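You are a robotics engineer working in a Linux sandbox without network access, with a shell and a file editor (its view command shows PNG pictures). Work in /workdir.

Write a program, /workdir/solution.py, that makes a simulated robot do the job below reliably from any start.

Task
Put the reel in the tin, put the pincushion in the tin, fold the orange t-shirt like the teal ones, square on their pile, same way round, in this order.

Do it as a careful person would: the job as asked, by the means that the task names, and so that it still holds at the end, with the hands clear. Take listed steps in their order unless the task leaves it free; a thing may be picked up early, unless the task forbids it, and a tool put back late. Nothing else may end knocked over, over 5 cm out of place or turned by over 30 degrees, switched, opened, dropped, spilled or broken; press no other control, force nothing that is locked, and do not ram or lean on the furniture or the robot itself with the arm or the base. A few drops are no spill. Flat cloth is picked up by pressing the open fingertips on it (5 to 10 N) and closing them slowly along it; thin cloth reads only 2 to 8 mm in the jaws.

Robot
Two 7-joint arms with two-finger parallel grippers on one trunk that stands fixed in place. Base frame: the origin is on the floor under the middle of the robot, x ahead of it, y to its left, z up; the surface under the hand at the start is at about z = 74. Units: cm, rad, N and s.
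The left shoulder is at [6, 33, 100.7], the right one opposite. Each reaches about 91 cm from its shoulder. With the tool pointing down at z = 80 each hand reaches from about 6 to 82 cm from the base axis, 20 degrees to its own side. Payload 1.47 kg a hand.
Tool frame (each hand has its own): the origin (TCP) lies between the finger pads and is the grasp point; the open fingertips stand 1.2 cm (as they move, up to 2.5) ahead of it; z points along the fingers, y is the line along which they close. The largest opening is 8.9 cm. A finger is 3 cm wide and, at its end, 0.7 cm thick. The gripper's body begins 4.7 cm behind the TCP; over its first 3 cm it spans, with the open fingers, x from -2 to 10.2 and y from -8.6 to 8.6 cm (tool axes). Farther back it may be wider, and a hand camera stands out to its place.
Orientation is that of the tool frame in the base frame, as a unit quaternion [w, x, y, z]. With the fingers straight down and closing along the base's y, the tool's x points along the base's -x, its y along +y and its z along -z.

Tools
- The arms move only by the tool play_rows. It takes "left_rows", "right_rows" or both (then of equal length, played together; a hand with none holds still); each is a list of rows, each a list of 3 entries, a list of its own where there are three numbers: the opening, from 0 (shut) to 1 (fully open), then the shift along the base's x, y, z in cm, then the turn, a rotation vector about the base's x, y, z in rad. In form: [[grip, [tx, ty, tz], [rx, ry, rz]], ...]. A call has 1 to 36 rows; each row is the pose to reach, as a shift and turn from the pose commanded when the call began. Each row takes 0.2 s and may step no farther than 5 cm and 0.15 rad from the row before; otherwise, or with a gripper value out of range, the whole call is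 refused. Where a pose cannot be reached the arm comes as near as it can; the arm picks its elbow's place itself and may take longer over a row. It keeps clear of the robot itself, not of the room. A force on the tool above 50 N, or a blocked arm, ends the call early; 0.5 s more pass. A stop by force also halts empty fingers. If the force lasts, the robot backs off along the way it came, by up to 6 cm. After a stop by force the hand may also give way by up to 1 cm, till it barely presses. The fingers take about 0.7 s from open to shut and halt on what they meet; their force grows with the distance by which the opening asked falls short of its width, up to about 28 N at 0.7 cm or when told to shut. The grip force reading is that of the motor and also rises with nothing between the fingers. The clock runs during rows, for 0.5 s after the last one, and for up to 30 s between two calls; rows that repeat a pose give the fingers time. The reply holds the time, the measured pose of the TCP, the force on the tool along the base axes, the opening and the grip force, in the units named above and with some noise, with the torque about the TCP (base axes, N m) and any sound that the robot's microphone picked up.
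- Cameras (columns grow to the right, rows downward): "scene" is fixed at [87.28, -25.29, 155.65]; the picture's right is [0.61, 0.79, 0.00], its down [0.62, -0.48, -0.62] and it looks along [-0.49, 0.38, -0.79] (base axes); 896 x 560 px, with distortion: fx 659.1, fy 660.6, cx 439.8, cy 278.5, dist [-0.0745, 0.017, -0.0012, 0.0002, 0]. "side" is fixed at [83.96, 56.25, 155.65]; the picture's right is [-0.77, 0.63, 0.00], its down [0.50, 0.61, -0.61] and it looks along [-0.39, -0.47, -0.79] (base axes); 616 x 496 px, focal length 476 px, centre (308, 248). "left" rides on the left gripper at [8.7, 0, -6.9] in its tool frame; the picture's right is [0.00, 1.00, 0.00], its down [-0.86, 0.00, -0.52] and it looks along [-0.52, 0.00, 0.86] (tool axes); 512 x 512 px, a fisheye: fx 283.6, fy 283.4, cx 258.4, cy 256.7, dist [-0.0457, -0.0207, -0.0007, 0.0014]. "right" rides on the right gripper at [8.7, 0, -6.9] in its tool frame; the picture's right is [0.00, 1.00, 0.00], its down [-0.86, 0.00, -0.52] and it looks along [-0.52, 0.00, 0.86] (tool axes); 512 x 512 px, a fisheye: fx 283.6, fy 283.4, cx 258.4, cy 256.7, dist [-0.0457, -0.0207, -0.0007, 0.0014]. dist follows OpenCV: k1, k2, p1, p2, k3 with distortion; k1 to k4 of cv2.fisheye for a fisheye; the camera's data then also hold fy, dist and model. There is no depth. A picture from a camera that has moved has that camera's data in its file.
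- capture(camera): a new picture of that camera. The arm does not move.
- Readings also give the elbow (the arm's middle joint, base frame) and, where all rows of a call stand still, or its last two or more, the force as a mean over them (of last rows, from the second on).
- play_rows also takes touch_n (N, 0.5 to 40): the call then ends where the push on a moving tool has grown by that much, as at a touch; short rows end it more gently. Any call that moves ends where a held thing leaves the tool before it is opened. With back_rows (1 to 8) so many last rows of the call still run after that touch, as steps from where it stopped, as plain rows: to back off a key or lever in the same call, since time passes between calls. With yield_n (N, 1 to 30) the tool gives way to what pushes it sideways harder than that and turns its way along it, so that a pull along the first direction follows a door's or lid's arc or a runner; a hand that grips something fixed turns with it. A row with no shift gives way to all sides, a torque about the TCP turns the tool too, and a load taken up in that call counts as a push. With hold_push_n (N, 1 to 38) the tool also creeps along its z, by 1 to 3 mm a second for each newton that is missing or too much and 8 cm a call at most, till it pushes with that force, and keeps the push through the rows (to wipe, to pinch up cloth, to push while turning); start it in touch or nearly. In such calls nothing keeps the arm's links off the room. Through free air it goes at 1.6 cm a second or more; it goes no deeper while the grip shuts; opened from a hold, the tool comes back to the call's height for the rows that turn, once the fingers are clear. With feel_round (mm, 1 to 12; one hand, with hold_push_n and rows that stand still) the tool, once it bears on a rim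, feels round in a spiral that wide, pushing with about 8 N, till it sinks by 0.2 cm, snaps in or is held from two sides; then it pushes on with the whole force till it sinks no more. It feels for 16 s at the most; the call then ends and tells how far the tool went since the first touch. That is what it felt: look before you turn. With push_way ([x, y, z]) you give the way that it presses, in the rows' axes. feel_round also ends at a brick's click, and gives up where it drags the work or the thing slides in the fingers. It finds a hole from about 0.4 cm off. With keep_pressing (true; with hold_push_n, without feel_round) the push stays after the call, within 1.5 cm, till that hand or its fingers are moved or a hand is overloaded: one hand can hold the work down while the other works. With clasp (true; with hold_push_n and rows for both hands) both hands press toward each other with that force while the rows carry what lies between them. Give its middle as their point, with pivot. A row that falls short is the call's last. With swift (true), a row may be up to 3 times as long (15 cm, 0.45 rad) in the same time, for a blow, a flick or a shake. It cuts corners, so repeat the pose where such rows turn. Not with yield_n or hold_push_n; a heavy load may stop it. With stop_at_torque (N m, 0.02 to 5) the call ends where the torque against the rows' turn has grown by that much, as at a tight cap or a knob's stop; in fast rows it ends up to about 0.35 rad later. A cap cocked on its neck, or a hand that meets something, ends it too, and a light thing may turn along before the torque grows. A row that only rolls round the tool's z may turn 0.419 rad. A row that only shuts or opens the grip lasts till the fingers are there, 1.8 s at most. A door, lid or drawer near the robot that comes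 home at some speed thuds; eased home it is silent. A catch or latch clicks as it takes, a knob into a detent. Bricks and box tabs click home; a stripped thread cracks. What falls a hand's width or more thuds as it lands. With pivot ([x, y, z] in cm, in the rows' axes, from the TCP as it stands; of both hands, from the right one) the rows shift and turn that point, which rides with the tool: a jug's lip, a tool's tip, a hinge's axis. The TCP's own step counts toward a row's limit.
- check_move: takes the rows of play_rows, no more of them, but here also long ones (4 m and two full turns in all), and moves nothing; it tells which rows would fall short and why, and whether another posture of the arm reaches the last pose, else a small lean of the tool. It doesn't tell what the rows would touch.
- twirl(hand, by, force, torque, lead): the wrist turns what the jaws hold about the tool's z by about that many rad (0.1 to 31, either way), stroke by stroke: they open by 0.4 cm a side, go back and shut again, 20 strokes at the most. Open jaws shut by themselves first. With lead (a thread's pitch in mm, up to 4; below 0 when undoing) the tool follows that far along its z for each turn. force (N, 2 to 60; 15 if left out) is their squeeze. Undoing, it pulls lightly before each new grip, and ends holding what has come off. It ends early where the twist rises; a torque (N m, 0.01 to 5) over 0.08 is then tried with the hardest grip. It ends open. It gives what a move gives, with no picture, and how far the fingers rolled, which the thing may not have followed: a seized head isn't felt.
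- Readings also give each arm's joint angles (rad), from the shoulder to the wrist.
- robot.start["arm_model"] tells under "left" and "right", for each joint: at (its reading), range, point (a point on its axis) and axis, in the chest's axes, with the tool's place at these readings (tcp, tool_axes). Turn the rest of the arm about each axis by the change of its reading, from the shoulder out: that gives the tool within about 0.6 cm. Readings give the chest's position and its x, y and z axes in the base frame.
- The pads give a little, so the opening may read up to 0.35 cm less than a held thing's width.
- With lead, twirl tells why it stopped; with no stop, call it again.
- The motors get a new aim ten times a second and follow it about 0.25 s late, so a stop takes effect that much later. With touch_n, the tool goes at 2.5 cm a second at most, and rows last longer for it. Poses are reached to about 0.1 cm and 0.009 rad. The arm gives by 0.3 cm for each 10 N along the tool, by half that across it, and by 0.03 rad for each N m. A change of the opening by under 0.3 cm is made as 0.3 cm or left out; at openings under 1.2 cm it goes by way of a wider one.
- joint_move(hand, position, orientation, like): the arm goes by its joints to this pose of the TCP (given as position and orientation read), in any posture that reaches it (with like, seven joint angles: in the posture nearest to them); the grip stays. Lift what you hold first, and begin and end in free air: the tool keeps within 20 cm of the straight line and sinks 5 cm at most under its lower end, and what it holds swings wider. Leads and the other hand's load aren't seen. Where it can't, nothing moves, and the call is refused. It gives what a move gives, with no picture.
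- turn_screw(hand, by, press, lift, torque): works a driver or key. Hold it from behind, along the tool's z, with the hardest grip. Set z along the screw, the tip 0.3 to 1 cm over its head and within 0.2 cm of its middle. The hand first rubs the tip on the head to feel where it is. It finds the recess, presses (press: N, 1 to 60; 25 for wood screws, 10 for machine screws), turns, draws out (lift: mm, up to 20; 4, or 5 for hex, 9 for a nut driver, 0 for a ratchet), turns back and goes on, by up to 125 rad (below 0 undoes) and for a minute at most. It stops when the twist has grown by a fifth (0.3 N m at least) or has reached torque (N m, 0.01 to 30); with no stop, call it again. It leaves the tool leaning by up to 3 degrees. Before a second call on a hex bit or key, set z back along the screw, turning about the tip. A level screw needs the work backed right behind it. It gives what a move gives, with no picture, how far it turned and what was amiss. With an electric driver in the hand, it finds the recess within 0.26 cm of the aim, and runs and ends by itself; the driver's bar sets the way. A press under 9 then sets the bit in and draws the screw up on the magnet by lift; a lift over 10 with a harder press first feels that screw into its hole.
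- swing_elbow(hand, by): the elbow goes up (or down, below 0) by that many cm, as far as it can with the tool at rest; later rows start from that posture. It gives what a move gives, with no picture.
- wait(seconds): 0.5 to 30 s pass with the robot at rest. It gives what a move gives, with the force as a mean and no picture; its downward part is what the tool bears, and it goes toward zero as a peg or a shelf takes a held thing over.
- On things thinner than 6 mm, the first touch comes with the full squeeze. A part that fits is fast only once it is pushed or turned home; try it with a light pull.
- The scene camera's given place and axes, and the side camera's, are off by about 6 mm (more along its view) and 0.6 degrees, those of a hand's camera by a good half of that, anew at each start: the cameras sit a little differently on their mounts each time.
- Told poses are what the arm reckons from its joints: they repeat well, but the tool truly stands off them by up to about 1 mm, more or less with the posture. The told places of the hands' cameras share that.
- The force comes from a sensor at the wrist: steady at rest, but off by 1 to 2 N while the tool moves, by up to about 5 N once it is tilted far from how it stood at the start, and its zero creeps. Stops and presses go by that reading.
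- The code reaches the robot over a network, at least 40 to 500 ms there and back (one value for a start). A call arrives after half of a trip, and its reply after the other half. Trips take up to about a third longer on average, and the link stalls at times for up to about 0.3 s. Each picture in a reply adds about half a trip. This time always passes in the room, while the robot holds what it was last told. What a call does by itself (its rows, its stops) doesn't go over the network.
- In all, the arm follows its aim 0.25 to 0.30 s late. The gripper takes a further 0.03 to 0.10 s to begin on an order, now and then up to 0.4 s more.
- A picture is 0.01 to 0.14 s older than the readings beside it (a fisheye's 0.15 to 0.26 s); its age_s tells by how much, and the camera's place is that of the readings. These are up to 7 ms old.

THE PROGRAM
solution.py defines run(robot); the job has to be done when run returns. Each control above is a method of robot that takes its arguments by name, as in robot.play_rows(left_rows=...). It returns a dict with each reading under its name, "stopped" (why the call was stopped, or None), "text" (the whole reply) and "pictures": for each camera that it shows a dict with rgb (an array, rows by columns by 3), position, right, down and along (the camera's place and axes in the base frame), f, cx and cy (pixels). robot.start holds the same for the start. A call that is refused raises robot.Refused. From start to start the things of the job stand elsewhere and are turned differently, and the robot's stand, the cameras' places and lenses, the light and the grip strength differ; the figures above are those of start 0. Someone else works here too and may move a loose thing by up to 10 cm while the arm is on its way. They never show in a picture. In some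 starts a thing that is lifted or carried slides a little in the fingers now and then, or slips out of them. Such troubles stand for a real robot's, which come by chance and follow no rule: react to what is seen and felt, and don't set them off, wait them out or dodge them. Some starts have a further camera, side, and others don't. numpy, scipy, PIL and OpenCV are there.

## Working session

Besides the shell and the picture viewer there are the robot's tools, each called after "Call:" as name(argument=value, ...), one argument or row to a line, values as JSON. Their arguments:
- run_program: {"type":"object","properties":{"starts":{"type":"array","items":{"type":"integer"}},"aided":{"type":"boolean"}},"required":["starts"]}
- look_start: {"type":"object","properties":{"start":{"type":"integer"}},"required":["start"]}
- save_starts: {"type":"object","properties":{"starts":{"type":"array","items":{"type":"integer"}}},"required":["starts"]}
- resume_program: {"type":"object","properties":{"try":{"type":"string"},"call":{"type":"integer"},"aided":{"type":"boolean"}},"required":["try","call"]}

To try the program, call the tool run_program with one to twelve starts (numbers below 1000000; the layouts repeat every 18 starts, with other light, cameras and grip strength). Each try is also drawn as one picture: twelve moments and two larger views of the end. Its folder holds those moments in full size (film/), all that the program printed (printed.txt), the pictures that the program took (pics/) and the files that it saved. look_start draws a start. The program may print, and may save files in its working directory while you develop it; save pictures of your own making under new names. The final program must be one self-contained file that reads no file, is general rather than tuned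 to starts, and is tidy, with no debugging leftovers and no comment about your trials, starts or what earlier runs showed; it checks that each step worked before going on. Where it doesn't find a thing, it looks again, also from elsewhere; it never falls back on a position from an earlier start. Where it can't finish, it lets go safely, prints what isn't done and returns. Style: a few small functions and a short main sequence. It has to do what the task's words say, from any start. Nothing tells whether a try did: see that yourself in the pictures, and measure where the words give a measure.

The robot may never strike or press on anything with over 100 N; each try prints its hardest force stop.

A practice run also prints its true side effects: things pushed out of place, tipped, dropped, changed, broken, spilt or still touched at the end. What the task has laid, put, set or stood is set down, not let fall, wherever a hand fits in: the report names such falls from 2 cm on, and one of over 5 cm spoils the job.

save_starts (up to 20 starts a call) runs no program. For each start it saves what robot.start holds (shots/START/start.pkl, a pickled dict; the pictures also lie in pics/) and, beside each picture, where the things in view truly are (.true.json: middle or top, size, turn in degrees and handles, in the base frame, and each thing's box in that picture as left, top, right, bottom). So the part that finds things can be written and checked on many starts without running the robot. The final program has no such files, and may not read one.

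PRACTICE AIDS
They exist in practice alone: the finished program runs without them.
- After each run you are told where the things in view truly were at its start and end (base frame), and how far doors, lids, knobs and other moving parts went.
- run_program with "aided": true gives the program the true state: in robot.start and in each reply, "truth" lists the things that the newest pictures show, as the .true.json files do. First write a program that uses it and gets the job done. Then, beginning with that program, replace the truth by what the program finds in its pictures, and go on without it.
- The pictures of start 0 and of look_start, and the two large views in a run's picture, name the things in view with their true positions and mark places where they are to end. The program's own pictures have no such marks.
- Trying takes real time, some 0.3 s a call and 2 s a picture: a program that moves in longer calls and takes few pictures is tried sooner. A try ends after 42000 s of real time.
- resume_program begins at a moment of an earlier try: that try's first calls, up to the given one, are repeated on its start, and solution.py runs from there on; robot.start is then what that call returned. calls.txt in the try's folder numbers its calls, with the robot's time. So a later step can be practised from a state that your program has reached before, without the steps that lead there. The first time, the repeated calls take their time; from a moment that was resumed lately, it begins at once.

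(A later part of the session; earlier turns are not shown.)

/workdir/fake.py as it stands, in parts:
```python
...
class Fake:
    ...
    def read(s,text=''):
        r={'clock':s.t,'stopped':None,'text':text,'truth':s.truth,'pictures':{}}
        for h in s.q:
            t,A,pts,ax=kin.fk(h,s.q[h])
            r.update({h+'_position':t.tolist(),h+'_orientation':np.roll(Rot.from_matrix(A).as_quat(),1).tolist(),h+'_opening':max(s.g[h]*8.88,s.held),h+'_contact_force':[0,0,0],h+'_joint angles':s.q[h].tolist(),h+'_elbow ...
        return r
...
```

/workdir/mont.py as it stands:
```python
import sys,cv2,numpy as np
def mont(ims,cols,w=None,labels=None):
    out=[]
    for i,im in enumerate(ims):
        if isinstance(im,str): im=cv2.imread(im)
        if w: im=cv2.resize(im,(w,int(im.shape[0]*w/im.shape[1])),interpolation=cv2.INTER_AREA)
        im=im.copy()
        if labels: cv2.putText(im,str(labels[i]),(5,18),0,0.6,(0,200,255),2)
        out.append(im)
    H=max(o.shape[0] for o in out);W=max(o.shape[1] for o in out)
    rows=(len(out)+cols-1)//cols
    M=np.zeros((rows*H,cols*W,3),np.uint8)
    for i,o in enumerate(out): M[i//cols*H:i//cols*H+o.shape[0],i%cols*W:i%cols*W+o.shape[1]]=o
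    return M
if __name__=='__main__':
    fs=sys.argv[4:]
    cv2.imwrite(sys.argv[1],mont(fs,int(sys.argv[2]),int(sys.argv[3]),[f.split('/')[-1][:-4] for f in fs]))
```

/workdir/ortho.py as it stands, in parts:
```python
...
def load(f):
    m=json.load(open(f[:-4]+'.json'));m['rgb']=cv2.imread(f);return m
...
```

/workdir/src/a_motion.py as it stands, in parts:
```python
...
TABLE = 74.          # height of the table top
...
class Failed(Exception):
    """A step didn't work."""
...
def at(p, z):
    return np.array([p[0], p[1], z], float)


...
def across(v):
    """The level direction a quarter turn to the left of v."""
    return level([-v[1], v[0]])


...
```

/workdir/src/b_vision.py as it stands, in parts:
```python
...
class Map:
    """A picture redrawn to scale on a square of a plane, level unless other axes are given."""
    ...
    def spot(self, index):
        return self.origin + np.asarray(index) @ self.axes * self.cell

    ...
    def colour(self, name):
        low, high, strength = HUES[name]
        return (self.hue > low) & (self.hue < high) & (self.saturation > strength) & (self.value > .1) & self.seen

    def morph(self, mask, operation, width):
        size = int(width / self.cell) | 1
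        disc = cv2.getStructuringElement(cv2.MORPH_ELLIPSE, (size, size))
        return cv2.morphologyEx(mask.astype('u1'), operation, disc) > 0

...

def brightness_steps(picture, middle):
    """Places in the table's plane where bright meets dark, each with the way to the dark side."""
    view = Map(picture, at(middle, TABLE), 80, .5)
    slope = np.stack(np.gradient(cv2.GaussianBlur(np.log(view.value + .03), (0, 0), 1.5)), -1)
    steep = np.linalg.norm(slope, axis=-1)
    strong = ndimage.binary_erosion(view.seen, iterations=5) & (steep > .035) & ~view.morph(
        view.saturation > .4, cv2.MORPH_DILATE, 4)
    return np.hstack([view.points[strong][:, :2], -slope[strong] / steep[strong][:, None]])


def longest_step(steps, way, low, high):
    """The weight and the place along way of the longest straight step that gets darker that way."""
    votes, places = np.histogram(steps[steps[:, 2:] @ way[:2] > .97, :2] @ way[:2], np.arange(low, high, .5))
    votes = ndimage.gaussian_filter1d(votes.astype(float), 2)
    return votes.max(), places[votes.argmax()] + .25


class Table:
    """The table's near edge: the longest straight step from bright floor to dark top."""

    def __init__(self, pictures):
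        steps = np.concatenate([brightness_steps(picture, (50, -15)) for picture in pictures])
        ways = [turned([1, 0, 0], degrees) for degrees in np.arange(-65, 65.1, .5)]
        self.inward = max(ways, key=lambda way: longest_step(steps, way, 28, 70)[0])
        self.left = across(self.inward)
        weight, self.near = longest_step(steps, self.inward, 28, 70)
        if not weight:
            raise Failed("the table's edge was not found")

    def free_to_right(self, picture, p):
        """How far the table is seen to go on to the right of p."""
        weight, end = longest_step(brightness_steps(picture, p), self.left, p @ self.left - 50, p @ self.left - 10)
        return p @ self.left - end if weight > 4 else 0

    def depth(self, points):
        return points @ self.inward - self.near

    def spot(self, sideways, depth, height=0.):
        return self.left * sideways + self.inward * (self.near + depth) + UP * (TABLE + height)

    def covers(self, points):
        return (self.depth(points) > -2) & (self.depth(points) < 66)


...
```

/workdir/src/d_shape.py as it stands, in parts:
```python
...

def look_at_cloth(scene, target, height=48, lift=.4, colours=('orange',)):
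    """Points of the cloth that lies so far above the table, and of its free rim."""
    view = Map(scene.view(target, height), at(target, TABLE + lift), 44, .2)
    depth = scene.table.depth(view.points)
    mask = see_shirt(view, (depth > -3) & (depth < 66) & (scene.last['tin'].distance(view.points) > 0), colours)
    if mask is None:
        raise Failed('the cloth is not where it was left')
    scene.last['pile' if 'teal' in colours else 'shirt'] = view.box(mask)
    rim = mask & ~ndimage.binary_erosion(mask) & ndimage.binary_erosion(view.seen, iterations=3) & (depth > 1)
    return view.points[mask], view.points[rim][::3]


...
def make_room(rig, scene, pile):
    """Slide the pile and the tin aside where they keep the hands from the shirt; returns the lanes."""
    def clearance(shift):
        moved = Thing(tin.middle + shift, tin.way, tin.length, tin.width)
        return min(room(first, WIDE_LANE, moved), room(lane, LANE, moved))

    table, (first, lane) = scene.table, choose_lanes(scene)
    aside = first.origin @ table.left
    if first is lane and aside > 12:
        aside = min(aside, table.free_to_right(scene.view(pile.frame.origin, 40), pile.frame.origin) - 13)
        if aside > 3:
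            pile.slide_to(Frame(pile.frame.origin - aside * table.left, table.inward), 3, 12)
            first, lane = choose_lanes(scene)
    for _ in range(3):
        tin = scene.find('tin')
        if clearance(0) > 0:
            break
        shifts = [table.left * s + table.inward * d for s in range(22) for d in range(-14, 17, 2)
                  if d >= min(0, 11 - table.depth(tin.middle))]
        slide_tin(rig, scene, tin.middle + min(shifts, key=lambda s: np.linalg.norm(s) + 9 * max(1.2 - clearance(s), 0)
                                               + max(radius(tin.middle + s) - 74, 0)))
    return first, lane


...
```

```bash
cd /workdir; cat src/g_pile.py src/z_main.py src/dbg.py; cat ttab.py; cat seq2.py; cat st2.py
```

```text
# ---------------------------------------------------------------- onto the pile

def see_bundle(scene, frame, under=0.):
    return see_folded(scene, frame, under + 1.2, ('orange',))


def unreachable(scene, frame):
    """What a place of a folded shirt lacks for both hands to take it up or lay it there."""
    back = frame.reversed()
    return [-1 - scene.table.depth(frame.box().outline()).min(), 1 - space(frame.box(), scene.last['tin']),
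            stretch(back, 8, APART) - 79, .25 * (stretch(back, 8, APART) - 70)]


def bring_together(rig, scene, bundle, pile):
    """Slide the pile, and if need be the folded shirt, to where both hands reach them; returns the shirt's place."""
    def pile_lacks(frame):
        return [*unreachable(scene, frame), stretch(frame.reversed(), -11, APART) - 83, .3 * (3 - space(frame.box(), bundle.box()))]

    def bundle_lacks(frame):
        fingers = np.array([frame.spot(-14, side * APART / 2) for side in (1, -1)])
        return [*unreachable(scene, frame), 2.5 - space(frame.box(), goal.box()), 3.5 - scene.table.depth(fingers).min()]

    bundle, _ = see_bundle(scene, bundle)
    goal = settle(Frame(pile.frame.origin, bundle.way), pile_lacks)
    aside = settle(bundle, bundle_lacks)
    for _ in range(3):
        if max(bundle_lacks(bundle)) < 1.5 or bundle.near(aside, 2, 10):
            break
        slide(rig, bundle, aside, .5)
        bundle, _ = see_bundle(scene, aside)
    pile.slide_to(goal, 2.5, 12)
    return see_bundle(scene, bundle)


def lay_on_pile(rig, bundle, cloth, pile):
    """Lift the folded shirt by its fold, bring its collar to the pile's, and lay it down from there."""
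    pair = Pair(rig, [bundle.moved(-8), pile.moved(-8), pile.moved(11)])
    grip = pair.take(bundle, cloth, 3, 12)
    if grip is None:
        return False
    hang, end = extent(bundle, cloth, bundle.way, 0, 9) - grip, pile.moved(grip - 1.3)
    lifted, above, high = bundle.moved(grip + 5), end.moved(hang), PILE_HEIGHT + hang + 4
    if not pair.carry([(bundle.moved(grip + 1), 6, 12, 1), (lifted, high, 12, 1), (lifted.toward(above, .5), high, 20, 1),
                       (above, high, 20, 1), (above, high, 20, 3)]):
        return False
    pair.carry([(end.moved(along), PILE_HEIGHT + clearance, scoop, 1) for along, clearance, scoop in
                [(hang - 1.5, hang - 1, 20), (.5 * hang, .5 * hang + 1.5, 20), (2, 4, 12), (0, 1.2, 12)]], 2.5)
    let_go(rig, dict.fromkeys(HANDS, 1.5 * UP - pile.way))
    return True


def misfit(frame, cloth, under):
    """The largest distance between an edge of the cloth and that of the cloth under it."""
    top, below = frame.local(cloth), frame.local(under)
    return np.abs([top.min(0) - below.min(0), top.max(0) - below.max(0)]).max()


def put_on_pile(rig, scene, bundle, pile):
    """Returns whether the shirt came to lie square on the pile."""
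    for _ in range(4):
        bundle, cloth = bring_together(rig, scene, bundle, pile)
        box = rectangle(cloth, bundle.way)
        if box.length > 30 or box.width > 27:
            raise Failed('the shirt did not stay folded')
        if lay_on_pile(rig, bundle, cloth, pile.frame):
            pile.loaded = True
            return misfit(pile.frame, see_bundle(scene, pile.frame, PILE_HEIGHT)[1], pile.cloth) < 2.8
        put_down(rig, scene)
    raise Failed('the folded shirt could not be gripped')


# ---------------------------------------------------------------- the job

def put_down(rig, scene):
    """Lower whatever the hands hold onto the table, open them and lift them clear."""
    for hand in HANDS:
        if not rig.jaws[hand] and rig.opening(hand) > .06:
            camera = rig.turn(hand).apply([1, 0, 0]) + 1e-3 * outward(hand, rig.place(hand))
            spot = free_spot(scene, hand) if rig.place(hand)[2] > TABLE + 14 else rig.place(hand)
            rig.move({hand: [carrying(hand, spot, height, camera) for height in (max(rig.place(hand)[2] - TABLE, 9), 9)]})
            rig.move({hand: carrying(hand, spot, .5, camera)}, step=1.5, touch_n=4)
            let_go(rig, {hand: 0 * UP}, 6)


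def fold_onto(rig, scene, pile):
    """Fold the shirt onto the pile, starting afresh once if it gets away; returns whether it lies square."""
    for tries_left in (1, 0):
        try:
            frame, cloth = lay_out(rig, scene, *make_room(rig, scene, pile))
            return put_on_pile(rig, scene, fold(rig, scene, frame, cloth), pile)
        except Failed:
            if pile.loaded or not tries_left:
                raise
            put_down(rig, scene)
            pile.go_home()


def fold_shirt(rig, scene):
    """Fold the shirt onto the pile, and slide back what was moved for it."""
    pile, tin_home = Pile(rig, scene), scene.find('tin').middle
    try:
        square = fold_onto(rig, scene, pile)
    finally:
        put_down(rig, scene)
        back = pile.go_home(), return_tin(rig, scene, tin_home)
    stack = rectangle(pile.cloth, pile.frame.way)
    if not square or stack.length > 25.4 or stack.width > 21.4:
        raise Failed('the shirt does not lie square on the pile')
    if not all(back):
        raise Failed('the pile or the tin is not back in its place')


def run(robot):
    rig, scene = Rig(robot), None
    to_do = ['put the reel in the tin', 'put the pincushion in the tin', 'fold the shirt onto the pile']
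    try:
        scene = Scene(rig)
        for name in ('reel', 'pincushion'):
            put_in_tin(rig, scene, name)
            to_do.pop(0)
        fold_shirt(rig, scene)
        to_do = ['see that the reel and the pincushion are still in the tin']
        for name in ('reel', 'pincushion'):
            put_in_tin(rig, scene, name)
    except (Failed, robot.Refused) as trouble:
        print(f"Not done: {', '.join(to_do)} ({trouble}).")
        if scene:
            put_down(rig, scene)
    rig.move({hand: rig.rest(hand) for hand in HANDS})

import json, time, pickle
LOG = open('log.txt', 'w'); T0 = time.time()
def log(*a): print(*a, file=LOG, flush=True)
_call = Rig.call
def _logged(self, tool, **a):
    import sys
    r = _call(self, tool, **a); self.n = getattr(self, 'n', 0) + 1; L = self.state
    f = sys._getframe(1); who = []
    while f and len(who) < 3 and f.f_code.co_name != '<module>':
        if f.f_code.co_name not in ('move', 'picture', 'reach', 'view', 'g', '<lambda>'): who.append(f'{f.f_code.co_name}:{f.f_lineno}')
        f = f.f_back
    if tool == 'capture':
        p = r['pictures'][a['camera']]
        meta = {k: (v.tolist() if hasattr(v, 'tolist') else v) for k, v in p.items() if k != 'rgb'}
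        meta['jaws'] = L.get(a['camera'] + '_opening'); meta['who'] = who; meta['truth'] = shirt_truth(self)
        name = f"c{self.n:03d}_{a['camera']}"
        json.dump(meta, open(name + '.json', 'w')); cv2.imwrite(name + '.png', p['rgb'][..., ::-1])
        T = meta['truth']
        log(f'#{self.n} pic', name, who[:2], json.dumps([T['own_corners'], T['neck'], T['lies_open'], T['top_z']]) if T and who[-1][:3] not in ('put', 'fin', '__i', 'pic') else '')
    else:
        hs = [h for h in HANDS if h + '_rows' in a or a.get('hand') == h]
        log(f'#{self.n}', tool[:5], len(a.get('left_rows') or a.get('right_rows') or []), who[:2], 't=%.1f r=%d' % (L['clock'], time.time() - T0),
            *[f"{h[0].upper()}{np.round(self.place(h),1).tolist()} F{np.round(self.force(h),1).tolist()} o={self.opening(h)} e={L[h+'_elbow'][1]:.0f} q={np.round(L[h+'_joint angles'],1).tolist()}".replace(', ', ',') for h in hs])
        extra = [l for l in r['text'].split('\n') if not l.startswith(('left_', 'right_', 'clock', 'chest', 'left joints', 'right joints'))]
        if extra: log('   TEXT', extra)
    if L['clock'] > LIMIT and tool == 'capture': log('M time'); raise SystemExit
    return r
Rig.call = _logged
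def shirt_truth(rig):
    for t in rig.state.get('truth') or []:
        if t['name'] == 'orange t-shirt': return t
S = {}
def r1(x): return str(np.round(x, 1).tolist()).replace(', ', ',')
def hook(name, after=None, before=None):
    f = globals()[name]
    def g(*a, **k):
        if before: before(*a, **k)
        r = f(*a, **k)
        if after:
            try: after(r, *a, **k)
            except Exception as e: log('M hook', name, repr(e))
        return r
    globals()[name] = g
_init = Scene.__init__
def _scene(self, rig): S['rig'] = rig; S['scene'] = self; _init(self, rig)
Scene.__init__ = _scene
def snap(*a, **k): S['rig'].picture('scene')
def rel(f): tb = S['scene'].table; return f'(s{f.origin @ tb.left:.1f} d{tb.depth(f.origin):.1f} a{angle(tb.inward, f.way):.0f})'
def tr(frame=None):
    T = shirt_truth(S['rig'])
    if T: P = np.array(T['own_corners'] + [T['neck']]); return r1(P if frame is None else frame.local(P)) + f" z{T['top_z']}"
def teal(frame):
    return [(r1(frame.local(np.array(t['centre']))), round((t['yaw'] + 90 - angle(UP[::-1], frame.way) + 90) % 180 - 90)) for t in S['rig'].state.get('truth') or [] if 'teal' in t['name']]
def profile(frame, cloth, stations): return ' '.join(r1(half_widths(frame, cloth, s, stations)) for s in (1, -1))
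def clock(): return 't%.0f' % S['rig'].state['clock']
_carry = Pair.carry
def _split(self, path, step=3.2):
    r = _carry(self, path, step)
    if len(path) < 3: log('M  leg', r, [S['rig'].opening(h) for h in HANDS])
    return r
Pair.carry = _split
_unwind = Rig.unwind
def _unw(self): log('M unwind', clock()); _unwind(self); log('M unwound', clock(), [r1(self.state[h + '_joint angles']) for h in HANDS])
Rig.unwind = _unw
hook('choose_lanes', lambda r, *a: log('M lanes', clock(), rel(r[0]), rel(r[1]), shortfall(r[1])))
hook('slide_tin', lambda r, *a: log('M tin slid'))
hook('take_flap', lambda r, rig, p, w: log('M flap', r, r1(p), 'o', rig.opening(r[0]), 'S3', r1(shirt_truth(rig)['own_corners'][3]) if shirt_truth(rig) else ''))
hook('lowest_tip', lambda r, rig, top: log('M tip', None if r is None else r1(r), 'S2,h1', r1(shirt_truth(rig)['own_corners'][2:0:-1]) if shirt_truth(rig) else ''))
hook('take_other_sleeve', lambda r, rig, *a: (log('M other', r, rig.opening('left'), rig.opening('right')), snap()))
hook('hem_corners', lambda r, *a: log('M hem', clock(), r and r1(gap(*r.values()))))
hook('pinch', lambda r, rig, grips, *a: log('M grip', r, [rig.opening(h) for h in grips]))
hook('lies_flat', lambda r, scene, frame, *a: log('M flat', clock(), r, rel(frame), tr(frame)))
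hook('slide', lambda r, rig, a, b, *c: log('M slide', rel(a), rel(b), c))
hook('press', lambda r, rig, hand, p, f: log('M press', r1(rig.place(hand)[2] - p[2]), r1(rig.force(hand))))
hook('turn_in', lambda r, rig, frame, edge, end, lift: log('M side', r1(frame.local(edge)), r1(frame.local(end))))
hook('see_strip', lambda r, *a: log('M strip', clock(), rel(r[0]), profile(*r, (2, 10, 20, 30, 37)), 'L', r1([extent(*r, r[0].way, s) for s in (6.8, 0, -6.8)]), tr(r[0]) or ''))
hook('fold_across', lambda r, rig, frame, cloth: log('M across', r1(pull_in(frame)), r and rel(r)))
def _folded(r, scene, frame, lift, colours):
    b = rectangle(r[1], r[0].way)
    log('M see', clock(), '+'.join(colours), lift, rel(r[0]), r1([b.length, b.width]), 'ends', r1([extent(*r, s * r[0].way, 0, 9) for s in (-1, 1)]), profile(*r, (-8, 0, 7)),
        teal(r[0]) if lift > 3 else '', tr(r[0]) if 'orange' in colours else '')
hook('see_folded', _folded)
hook('misfit', lambda r, f, c, u: log('M misfit', r1(r), r1(f.local(c).min(0) - f.local(u).min(0)), r1(f.local(c).max(0) - f.local(u).max(0))))
hook('pick', lambda r, rig, sc, name, hand: log('M pick', name, hand, r))
LIMIT = 540
_run = run
def run(robot):
    global SHOULDER_GRIP, OVERLAP
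    v = int(round(robot.start['left_position'][0] * 100 + robot.start['pictures']['scene']['f'] * 10)) % 2
    SHOULDER_GRIP, OVERLAP = [(3., 2.5), (3.8, 1.9)][v]; log('M var', SHOULDER_GRIP)
    try: _run(robot)
    except SystemExit: print('time')
import sys,os,glob,json,pickle,numpy as np,cv2
G={};src=''.join(open(f).read() for f in sorted(glob.glob('/workdir/src/[a-z]_*.py')));exec(src,G)
L=pickle.load(open('/workdir/layouts.pkl','rb'))
def load(f):
    p=json.load(open(f));p['rgb']=cv2.imread(f[:-5]+'.png')[...,::-1].copy();return p
for d in sorted(glob.glob('/workdir/runs/014_start*')):
    i=int(d.split('start')[1]);fs=sorted(glob.glob(d+'/c[0-9]*.json'));P=[load(f) for f in fs[:2]]
    D=pickle.load(open(f'/workdir/shots/{i}/start.pkl','rb'))
    P+=[dict(D['pictures'][h],jaws=8.88) for h in('left','right')]
    tb=G['Table'](P);o=L[i]
    out=[]
    for f in fs:
        m=json.load(open(f))
        if 'scene' in f: continue
        p=load(f) if any('fold_shirt' in w for w in m['who']) else None
        if p is not None and G['gap'](p['position'],o['pile'][0])<25: out.append(round(tb.free_to_right(p,o['pile'][0]),1))
    print(i,round(tb.near-o['near'],1),round(G['angle'](tb.inward,o['inward']),1),out)
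    if i in (8,3,1,9):
        for f in fs:
            m=json.load(open(f))
            if 'scene' not in f and G['gap'](m['position'],o['pile'][0])<30 and m['position'][2]>105:
                p=load(f);c=o['pile'][0];print('   ',f[-16:],m['who'][:3],np.round(m['position']),np.round(G['longest_step'](G['brightness_steps'](p,c),tb.left,c@tb.left-50,c@tb.left-10),1),round(c@tb.left))
"""seq2.py out run starts... : per start: flat, strip(s) last, bundle on table, on pile first, on pile last"""
import sys,glob,json,cv2,re
from ortho import *
out,run=sys.argv[1:3];ims=[];labs=[]
for s in sys.argv[3:]:
    fs=sorted(glob.glob(f'runs/{run}_start{s}/c*_*t.png'));M={f:json.load(open(f[:-4]+'.json')) for f in fs}
    w=lambda p:[f for f in fs if re.search(p,' '.join(M[f]['who']))]
    flat=w('lay_out')[-1:];strip=w('see_strip');b=w('see_bundle')
    for f,half in [(x,27) for x in flat+strip[:1]+strip[-1:]]+[(x,17) for x in b[:1]+b[-1:]]:
        T=M[f]['truth'];c=np.array(T['centre']) if T else None
        ims.append(ortho(f,half,half/130,max(74.8,c[2]) if T else 75,c));labs.append(s+' '+f.split('/')[-1][:4])
cv2.imwrite(out,mont(ims,5,None,labs))
"""st2.py out run cols half cell pattern starts... : ortho hand pictures whose caller matches, one row per start"""
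import sys,glob,json,cv2,re,os
from ortho import *
out,run,cols,half,cell,pat=sys.argv[1:7];cols=int(cols)
ims=[];labs=[]
def ok(f):
    m=json.load(open(f[:-4]+'.json'))
    if not re.search(pat,' '.join(m['who'])): return False
    T=m.get('truth');Z=os.environ.get('Z')
    return not Z or (T and (T['centre'][2]>78)==(Z=='top') and np.hypot(*(np.array(T['centre'])-m['position'])[:2])<25)
for s in sys.argv[7:]:
    fs=[f for f in sorted(glob.glob(f'runs/{run}_start{s}/c*_*t.png')) if ok(f)]
    fs=fs[:cols] if os.environ.get('FIRST') else fs[-cols:]
    row=[]
    for f in fs:
        m=load(f);T=m.get('truth');z=74.8;c=None
        if T: c=np.array(T['centre']);z=max(74.8,c[2])
        row.append(ortho(f,float(half),float(cell),z,c))
    labs+=[s+' '+f.split('/')[-1][:4] for f in fs]+['']*(cols-len(fs))
    ims+=row+[np.zeros((10,10,3),np.uint8)]*(cols-len(fs))
cv2.imwrite(out,mont(ims,cols*int(os.environ.get('K',1)),None,labs))
```

```bash
cd /workdir; grep '^M' runs/018_start46/log.txt | cut -c1-230 | head -30; ls runs/018_start46 | head -80 | tr '\n' ' '; grep -n "make_room" runs/018_start46/log.txt | grep pic | cut -c1-120; python3 -c "
import pickle,numpy as np
L=pickle.load(open('layouts.pkl','rb'))
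print(L[10])
"; cat ortho.py
```

```text
M var 3.0
M unwind t0
M unwound t7 ['[0.1,-0.5,0.0,2.3,0.0,0.9,-0.0]', '[0.1,-0.5,0.0,2.3,-0.0,0.9,0.0]']
M pick reel left (3.0, np.float64(0.0))
M pick pincushion left (4.2, np.float64(8.537736462515939e-07))
M see t68 teal 4.2 (s-21.4 d28.5 a-5) [20.8,17.1] ends [10.8,10.7] [8.3,8.9,9.1] [8.4,8.8,9.0] [('[-0.0,-0.4]', 0), ('[1.1,-1.6]', -3)] 
M lanes t72 (s15.8 d46.0 a-180) (s15.8 d46.0 a-180) 7.5
M see t77 teal 4.2 (s-21.4 d28.5 a-5) [20.7,17.1] ends [10.8,10.7] [8.2,8.9,9.1] [8.4,8.8,9.0] [('[0.0,-0.4]', 0), ('[1.1,-1.6]', -3)] 
M press -0.6 [-2.5,-0.4,6.3]
M slide (s-21.4 d28.5 a-5) (s-37.1 d28.5 a0) (4.2, 7)
M see t90 teal 4.2 (s-36.6 d28.4 a-0) [20.6,17.1] ends [10.7,10.7] [8.2,8.7,9.0] [8.5,8.7,8.8] [('[0.0,-0.4]', 0), ('[1.0,-1.3]', -3)] 
M lanes t90 (s-0.5 d46.0 a-180) (s-0.5 d46.0 a-180) 4.5
M flap ('left', 1) [80.5,15.9,75.0] o 0.48 S3 [80.3,16.1,74.3]
M tip [56.8,11.6,90.4] S2,h1 [[57.0,10.7,90.6],[63.8,7.9,90.2]]
M other True 0.44 0.24
M hem t129 31.3
M grip True [0.4, 0.24]
M flat t153 True (s-0.4 d41.2 a179) [[0.1,-14.9],[0.9,13.8],[31.3,15.6],[34.5,-17.8],[41.9,0.2]] z77.3
M grip True [0.44]
M side [30.0,-19.8] [30.0,-1.1]
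M grip True [0.48]
M side [30.0,21.0] [30.0,-0.1]
M strip t186 (s-0.7 d41.1 a175) [11.5,13.3,9.1,9.5,9.8] [13.5,12.6,8.9,9.0,9.4] L [41.5,42.3,41.1] [[4.3,-15.4],[4.3,14.8],[31.5,4.1],[34.1,0.4],[42.0,0.8]] z78.2
M grip True [0.24]
M side [5.4,-14.6] [3.0,-3.0]
M grip True [0.32]
M side [7.0,14.6] [3.0,3.0]
M strip t220 (s-0.3 d42.5 a176) [8.3,8.8,9.1,9.5,9.9] [8.8,8.9,8.6,9.0,9.7] L [42.2,42.8,41.6] [[3.6,-4.6],[2.1,0.6],[32.3,4.0],[34.7,0.3],[42.6,0.6]] z78.1
M press 0.6 [-0.7,-0.1,3.7]
M slide (s0.6 d30.6 a176) (s-0.7 d37.2 a180) ()
c003_left.json c003_left.png c004_right.json c004_right.png c006_left.json c006_left.png c008_left.json c008_left.png c010_left.json c010_left.png c011_left.json c011_left.png c013_left.json c013_left.png c018_left.json c018_left.png c025_left.json c025_left.png c027_left.json c027_left.png c029_left.json c029_left.png c031_left.json c031_left.png c033_left.json c033_left.png c034_left.json c034_left.png c036_left.json c036_left.png c041_left.json c041_left.png c048_left.json c048_left.png c050_left.json c050_left.png c052_right.json c052_right.png c054_right.json c054_right.png c056_left.json c056_left.png c058_right.json c058_right.png c060_right.json c060_right.png c070_right.json c070_right.png c072_left.json c072_left.png c074_left.json c074_left.png c079_right.json c079_right.png c081_right.json c081_right.png c083_scene.json c083_scene.png c087_left.json c087_left.png c095_left.json c095_left.png c108_left.json c108_left.png c122_left.json c122_left.png c130_right.json c130_right.png c141_left.json c141_left.png c143_right.json c143_right.png c154_right.json c154_right.png c164_right.json c164_right.png c167_left.json c167_left.png c175_right.json c175_right.png 67:#58 pic c058_right ['make_room:965', 'fold_onto:1495'] [[[74.1, 21.1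, 74.1], [69.7, 26.2, 74.1], [66.9, 29.3, 74.5], 
87:#72 pic c072_left ['find:596', 'make_room:970'] [[[74.1, 21.1, 74.1], [69.7, 26.2, 74.1], [66.9, 29.3, 74.5], [80.0, 
{'inward': array([1., 0., 0.]), 'near': np.float64(47.75), 'tin': (array([65.3, 52.8, 75.7]), array([0.99026807, 0.1391731 , 0.        ]), 14, 11), 'pile': (array([ 75.4, -21.1,  77.1]), array([ 0.9961947 , -0.08715574,  0.        ]), 22.9, 18.9)}
"""ortho.py out cols half cell file... : top-down redraw of hand pictures with truth marks"""
import sys,cv2,json,numpy as np
from mont import mont
G={};exec(open('/workdir/src/a_motion.py').read()+open('/workdir/src/b_vision.py').read(),G)
def load(f):
    m=json.load(open(f[:-4]+'.json'));m['rgb']=cv2.imread(f);return m
def ortho(f,half=32,cell=.15,z=74.6,c=None):
    m=load(f);T=m.get('truth')
    if c is None:
        c=np.array(m['position'])+np.array(m['along'])*(m['position'][2]-74)/max(-m['along'][2],.3)
        if T and T['neck'][2]>70:c=np.array(T['centre'])
    v=G['Map'](m,G['at'](c,z),half,cell,rows=(-1,0,0),columns=(0,-1,0));im=v.rgb.copy()
    if T:
        for k,p in enumerate(T['own_corners']+[T['neck']]):
            i=((np.array(p)-v.origin)@v.axes.T/v.cell).astype(int);cv2.putText(im,'0123N'[k],(int(i[1])-4,int(i[0])+4),0,.45,(255,255,255),1)
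    return im
if __name__=='__main__':
    fs=sys.argv[5:]
    cv2.imwrite(sys.argv[1],mont([ortho(f,float(sys.argv[3]),float(sys.argv[4])) for f in fs],int(sys.argv[2]),None,[f.split('/')[-2][9:]+' '+f.split('/')[-1][:4] for f in fs]))
```

```bash
cd /workdir; cat > tr.py <<'E'
import sys,os,glob,json,pickle,numpy as np,cv2
from mont import mont
G={};src=''.join(open(f).read() for f in sorted(glob.glob('/workdir/src/[a-z]_*.py')));exec(src,G)
L=pickle.load(open('/workdir/layouts.pkl','rb'))
def load(f):
    p=json.load(open(f));p['rgb']=cv2.imread(f[:-5]+'.png')[...,::-1].copy();return p
ims=[];labs=[]
for d in sorted(glob.glob('/workdir/runs/01[678]_start*')):
    s=int(d.split('start')[1]);i=s%18;fs=sorted(glob.glob(d+'/c[0-9]*t.json'));P=[load(f) for f in fs[:2]]
    tb=G['Table'](P);o=L[i]
    for f in fs:
        m=json.load(open(f))
        if m['who'][0].startswith('make_room'):
            p=load(f);c=o['pile'][0]
            fr=tb.free_to_right(p,c)
            print(d[-11:],i,f[-15:],round(fr,1),round(c@tb.left,1))
            v=G['Map'](p,G['at'](c-20*tb.left,74),45,.25,rows=-tb.inward,columns=-tb.left);im=v.rgb[...,::-1].copy()
            x=int((45-20+fr)/.25);cv2.line(im,(x,0),(x,40),(0,0,255),2)
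            ims.append(im);labs.append(f'{s}')
cv2.imwrite('view/a.png',mont(ims,4,None,labs))
E
python3 tr.py
```

```text
016_start14 14 c058_right.json 35.2 -4.2
/016_start7 7 c060_right.json 33.2 -16.2
/016_start8 8 c058_right.json 32.2 -2.6
017_start21 3 /c058_left.json 34.2 0.2
017_start25 7 c060_right.json 32.8 -16.2
018_start44 8 c058_right.json 44.8 -2.6
018_start46 10 c058_right.json 33.2 -21.8
018_start50 14 c058_right.json 35.8 -4.8
```

View /workdir/view/a.png

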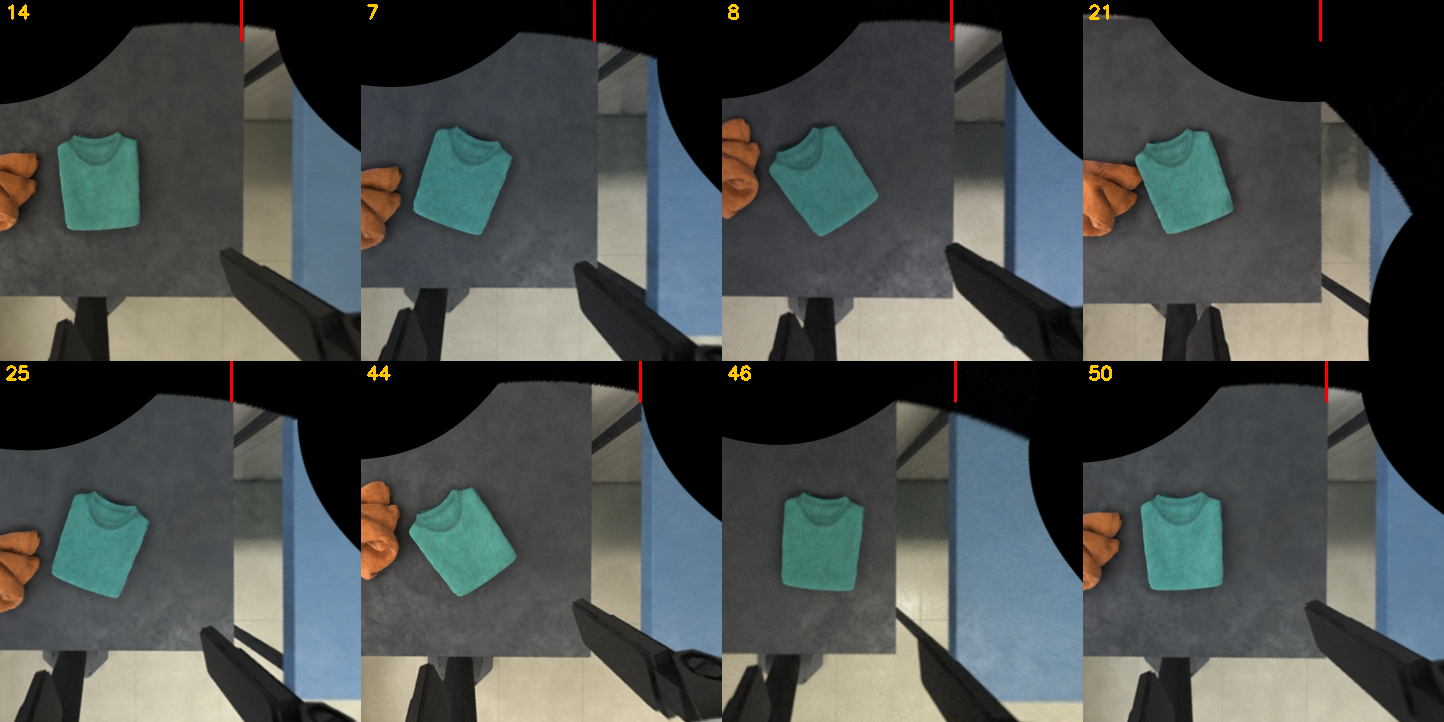

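```bash
cd /workdir; python3 - <<'E'
import re
f='src/b_vision.py';s=open(f).read()
old=s[s.index('def longest_step'):s.index('class Table')]
new='''def straight_steps(steps, way, low, high):
    """Places along way between low and high, and the weight at each of a straight step that gets darker that way."""
    votes, places = np.histogram(steps[steps[:, 2:] @ way[:2] > .97, :2] @ way[:2], np.arange(low, high, .5))
    return places[:-1] + .25, ndimage.gaussian_filter1d(votes.astype(float), 2)


'''
s=s.replace(old,new)
s=s.replace('''        self.inward = max(ways, key=lambda way: longest_step(steps, way, 28, 70)[0])
        self.left = across(self.inward)
        weight, self.near = longest_step(steps, self.inward, 28, 70)
        if not weight:
            raise Failed("the table's edge was not found")
''','''        self.inward = max(ways, key=lambda way: straight_steps(steps, way, 28, 70)[1].max())
        places, weights = straight_steps(steps, self.inward, 28, 70)
        self.left, self.near = across(self.inward), places[weights.argmax()]
        if not weights.any():
            raise Failed("the table's edge was not found")
''')
old=s[s.index('    def free_to_right'):s.index('    def depth')]
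new='''    def free_to_right(self, picture, p):
        """How far the table is seen to go on to the right of p: up to the nearest step."""
        places, weights = straight_steps(brightness_steps(picture, p), self.left, p @ self.left - 55, p @ self.left - 10)
        return p @ self.left - places[weights > 4].max() + 1 if weights.max() > 4 else 0

'''
s=s.replace(old,new)
open(f,'w').write(s)
E
cat > tr2.py <<'E'
import sys,os,glob,json,pickle,numpy as np,cv2
G={};src=''.join(open(f).read() for f in sorted(glob.glob('/workdir/src/[a-z]_*.py')));exec(src,G)
L=pickle.load(open('/workdir/layouts.pkl','rb'))
def load(f):
    p=json.load(open(f));p['rgb']=cv2.imread(f[:-5]+'.png')[...,::-1].copy();return p
res=[]
for d in sorted(glob.glob('/workdir/runs/01[4678]_start*')):
    s=int(d.split('start')[1]);i=s%18;fs=sorted(glob.glob(d+'/c[0-9]*t.json'));P=[load(f) for f in fs[:2]]
    tb=G['Table'](P);o=L[i];c=o['pile'][0]
    for f in fs:
        m=json.load(open(f))
        if m['who'][0].startswith('look_at_cloth') and m['who'][1].startswith('see_folded'):
            p=load(f)
            pl,w=G['straight_steps'](G['brightness_steps'](p,c),tb.left,c@tb.left-55,c@tb.left-10)
            pk=[(round(c@tb.left-pl[k],1),round(w[k],1)) for k in range(len(w)-2,0,-1) if w[k]>w[k-1] and w[k]>=w[k+1] and w[k]>1]
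            res.append((i,s,round(tb.free_to_right(p,c),1),round(c@tb.left,1),str(pk).replace('np.float64','')));break
for r in sorted(res):print(*r)
E
python3 tr2.py
```

```text
0 0 21.2 -37.4 [((22.2), (25.1)), ((38.2), (41.9))]
0 18 21.8 -36.8 [((22.8), (24.9)), ((38.2), (50.3))]
1 1 14.3 -33.4 [((13.8), (4.4)), ((21.3), (27.3)), ((34.3), (22.5))]
1 19 18.8 -34.0 [((19.8), (22.3)), ((35.2), (8.8))]
2 2 19.7 -23.5 [((21.2), (26.1)), ((36.2), (52.6))]
2 20 19.7 -23.5 [((20.7), (25.1)), ((32.8), (5.4)), ((36.2), (6.8))]
2 38 20.2 -23.5 [((21.2), (25.8)), ((36.8), (41.3))]
3 21 11.8 0.2 [((13.8), (8.2)), ((33.8), (13.4)), ((45.2), (5.6))]
4 4 23.7 -25.0 [((25.2), (28.5))]
4 22 24.8 -24.2 [((26.3), (26.3)), ((41.2), (46.4))]
4 40 23.7 -23.4 [((25.2), (45.4)), ((38.2), (16.4))]
5 5 26.8 -22.6 [((27.8), (18.5))]
5 23 26.7 -21.9 [((27.2), (13.6))]
5 41 11.7 -21.9 [((28.2), (30.3)), ((41.2), (26.9))]
6 6 21.8 -35.6 [((13.3), (1.2)), ((22.8), (24.7)), ((38.3), (45.6))]
6 24 14.3 -35.6 [((13.8), (5.1)), ((23.8), (26.4)), ((38.3), (32.2))]
6 42 14.3 -35.6 [((13.3), (4.3)), ((23.3), (25.2)), ((36.8), (23.0))]
7 7 32.2 -16.2 [((14.3), (1.5)), ((33.2), (19.9))]
7 25 31.8 -16.2 [((12.8), (1.7)), ((32.8), (19.0))]
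8 8 31.8 -2.6 [((32.2), (8.2))]
8 44 30.8 -2.6 [((31.8), (22.3)), ((44.2), (17.6))]
9 9 25.8 -41.7 [((27.3), (25.9)), ((42.8), (26.4))]
9 27 25.8 -42.9 [((27.2), (35.4)), ((40.2), (10.5))]
9 45 26.8 -42.9 [((28.2), (36.0))]
10 46 16.8 -21.8 [((17.8), (23.2)), ((33.2), (52.4))]
11 29 27.3 -28.0 [((28.8), (41.7))]
12 48 26.2 -31.1 [((27.7), (43.7)), ((40.8), (17.0))]
13 49 11.8 -26.1 [((17.8), (28.7)), ((24.3), (2.3)), ((32.8), (39.7))]
14 14 11.7 -4.2 [((35.2), (29.2)), ((47.8), (27.1))]
14 50 11.7 -4.8 [((11.7), (7.2)), ((35.8), (17.3))]
15 15 21.7 -26.3 [((23.2), (22.1))]
15 33 21.7 -26.3 [((14.7), (1.3)), ((22.7), (26.2))]
16 16 29.8 -38.4 [((12.8), (1.6)), ((31.2), (43.5))]
16 34 29.8 -38.4 [((14.2), (1.5)), ((30.8), (29.0)), ((38.2), (2.2))]
16 52 29.7 -37.7 [((31.2), (27.8))]
17 53 16.7 -31.6 [((12.2), (3.9)), ((18.2), (23.4)), ((24.7), (1.7)), ((33.2), (48.7))]
```

```bash
cd /workdir; python3 - <<'E'
f='src/b_vision.py';s=open(f).read()
old=s[s.index('    def free_to_right'):s.index('    def depth')]
new='''    def free_to_right(self, picture, p):
        """How far to the right of p the dark top is seen to go on."""
        view = Map(picture, self.spot(p @ self.left - 28, 30), 28, .5, rows=-self.left, columns=self.inward)
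        least, band = view.rgb.min(-1), view.seen & (self.depth(view.points) < 32)
        dark = band & (least < 1.45 * np.median(least[:24][band[:24]]))
        return view.cell * np.argmax(np.r_[dark.sum(1) <= .75 * band.sum(1), True])

'''
s=s.replace(old,new)
old=s[s.index('def straight_steps'):s.index('class Table')]
new='''def longest_step(steps, way):
    """The weight and the place along way of the longest straight step that gets darker that way."""
    votes, places = np.histogram(steps[steps[:, 2:] @ way[:2] > .97, :2] @ way[:2], np.arange(28, 70, .5))
    votes = ndimage.gaussian_filter1d(votes.astype(float), 2)
    return votes.max(), places[votes.argmax()] + .25


'''
s=s.replace(old,new)
s=s.replace('''        self.inward = max(ways, key=lambda way: straight_steps(steps, way, 28, 70)[1].max())
        places, weights = straight_steps(steps, self.inward, 28, 70)
        self.left, self.near = across(self.inward), places[weights.argmax()]
        if not weights.any():
''','''        self.inward = max(ways, key=lambda way: longest_step(steps, way)[0])
        self.left = across(self.inward)
        weight, self.near = longest_step(steps, self.inward)
        if not weight:
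''')
s=s.replace('''def brightness_steps(picture, middle):''','''def brightness_steps(picture):''').replace('''view = Map(picture, at(middle, TABLE), 80, .5)''','''view = Map(picture, np.array([50, -15, TABLE]), 80, .5)''').replace('brightness_steps(picture, (50, -15))','brightness_steps(picture)')
open(f,'w').write(s)
E
cat > tr2.py <<'E'
import sys,os,glob,json,pickle,numpy as np,cv2
G={};src=''.join(open(f).read() for f in sorted(glob.glob('/workdir/src/[a-z]_*.py')));exec(src,G)
L=pickle.load(open('/workdir/layouts.pkl','rb'))
def load(f):
    p=json.load(open(f));p['rgb']=cv2.imread(f[:-5]+'.png')[...,::-1].copy();return p
res={}
for d in sorted(glob.glob('/workdir/runs/01[4678]_start*')):
    s=int(d.split('start')[1]);i=s%18;fs=sorted(glob.glob(d+'/c[0-9]*t.json'));P=[load(f) for f in fs[:2]]
    tb=G['Table'](P);o=L[i];c=o['pile'][0]
    for f in fs:
        m=json.load(open(f))
        if m['who'][0].startswith('look_at_cloth') and m['who'][1].startswith('see_folded'):
            p=load(f)
            res.setdefault(i,[]).append(float(round(tb.free_to_right(p,c),1)));break
for r in sorted(res):print(r,res[r])
E
python3 tr2.py
```

```text
0 [23.0, 23.5]
1 [21.5, 21.0]
2 [22.0, 21.5, 22.0]
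3 [35.0]
4 [26.0, 26.5, 26.0]
5 [28.5, 28.0, 29.0]
6 [24.0, 24.5, 24.0]
7 [34.0, 33.5]
8 [33.0, 56.5]
9 [28.0, 29.5, 29.0]
10 [18.5]
11 [29.0]
12 [28.5]
13 [18.5]
14 [36.0, 36.0]
15 [23.5, 23.5]
16 [32.0, 31.5, 32.0]
17 [19.0]
```

```bash
cd /workdir; python3 - <<'E'
f='src/b_vision.py';s=open(f).read()
old=s[s.index('    def free_to_right'):s.index('    def depth')]
new='''    def free_to_right(self, picture, p):
        """How far to the right of the teal pile at p the dark top is seen to go on."""
        view = Map(picture, self.spot(p @ self.left - 28, 30), 28, .5, rows=-self.left, columns=self.inward)
        least = view.rgb.min(-1)
        band = view.seen & (self.depth(view.points) < 32) & ~view.morph(view.colour('teal'), cv2.MORPH_DILATE, 3)
        dark = band & (least < 1.3 * np.median(least[:32][band[:32]]))
        return 12 + view.cell * np.argmax(np.r_[dark.sum(1) <= .7 * band.sum(1), True][24:])

'''
s=s.replace(old,new)
open(f,'w').write(s)
E
python3 tr2.py
```

```text
0 [23.0, 23.5]
1 [21.5, 20.5]
2 [22.0, 21.5, 22.0]
3 [35.0]
4 [26.0, 26.5, 26.0]
5 [28.5, 28.0, 29.0]
6 [24.0, 24.5, 24.0]
7 [34.0, 33.5]
8 [33.0, 33.0]
9 [28.0, 27.5, 28.5]
10 [18.5]
11 [29.0]
12 [28.5]
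13 [18.5]
14 [36.0, 36.0]
15 [23.5, 23.5]
16 [31.5, 31.5, 32.0]
17 [19.0]
```

```bash
cd /workdir; sed -i 's/free_to_right(scene.view(pile.frame.origin, 40), pile.frame.origin) - 13/free_to_right(scene.view(pile.frame.origin, 40), pile.frame.origin) - 11.5/' src/d_shape.py; K=6 python3 st2.py view/a.png 018 1 18 .14 'see_folded.*look' 38 40 41 42 44 45 46 48 49 50 52 53; K=6 python3 st2.py view/b.png 018 1 28 .22 'lay_out' 38 40 41 42 44 45 46 48 49 50 52 53; ls runs/018_start40 | grep -v '^c[0-9]'; cat runs/018_start40/printed.txt | head
```

```text
calls.txt
film
film.png
log.txt
pics
printed.txt
solution.py
```

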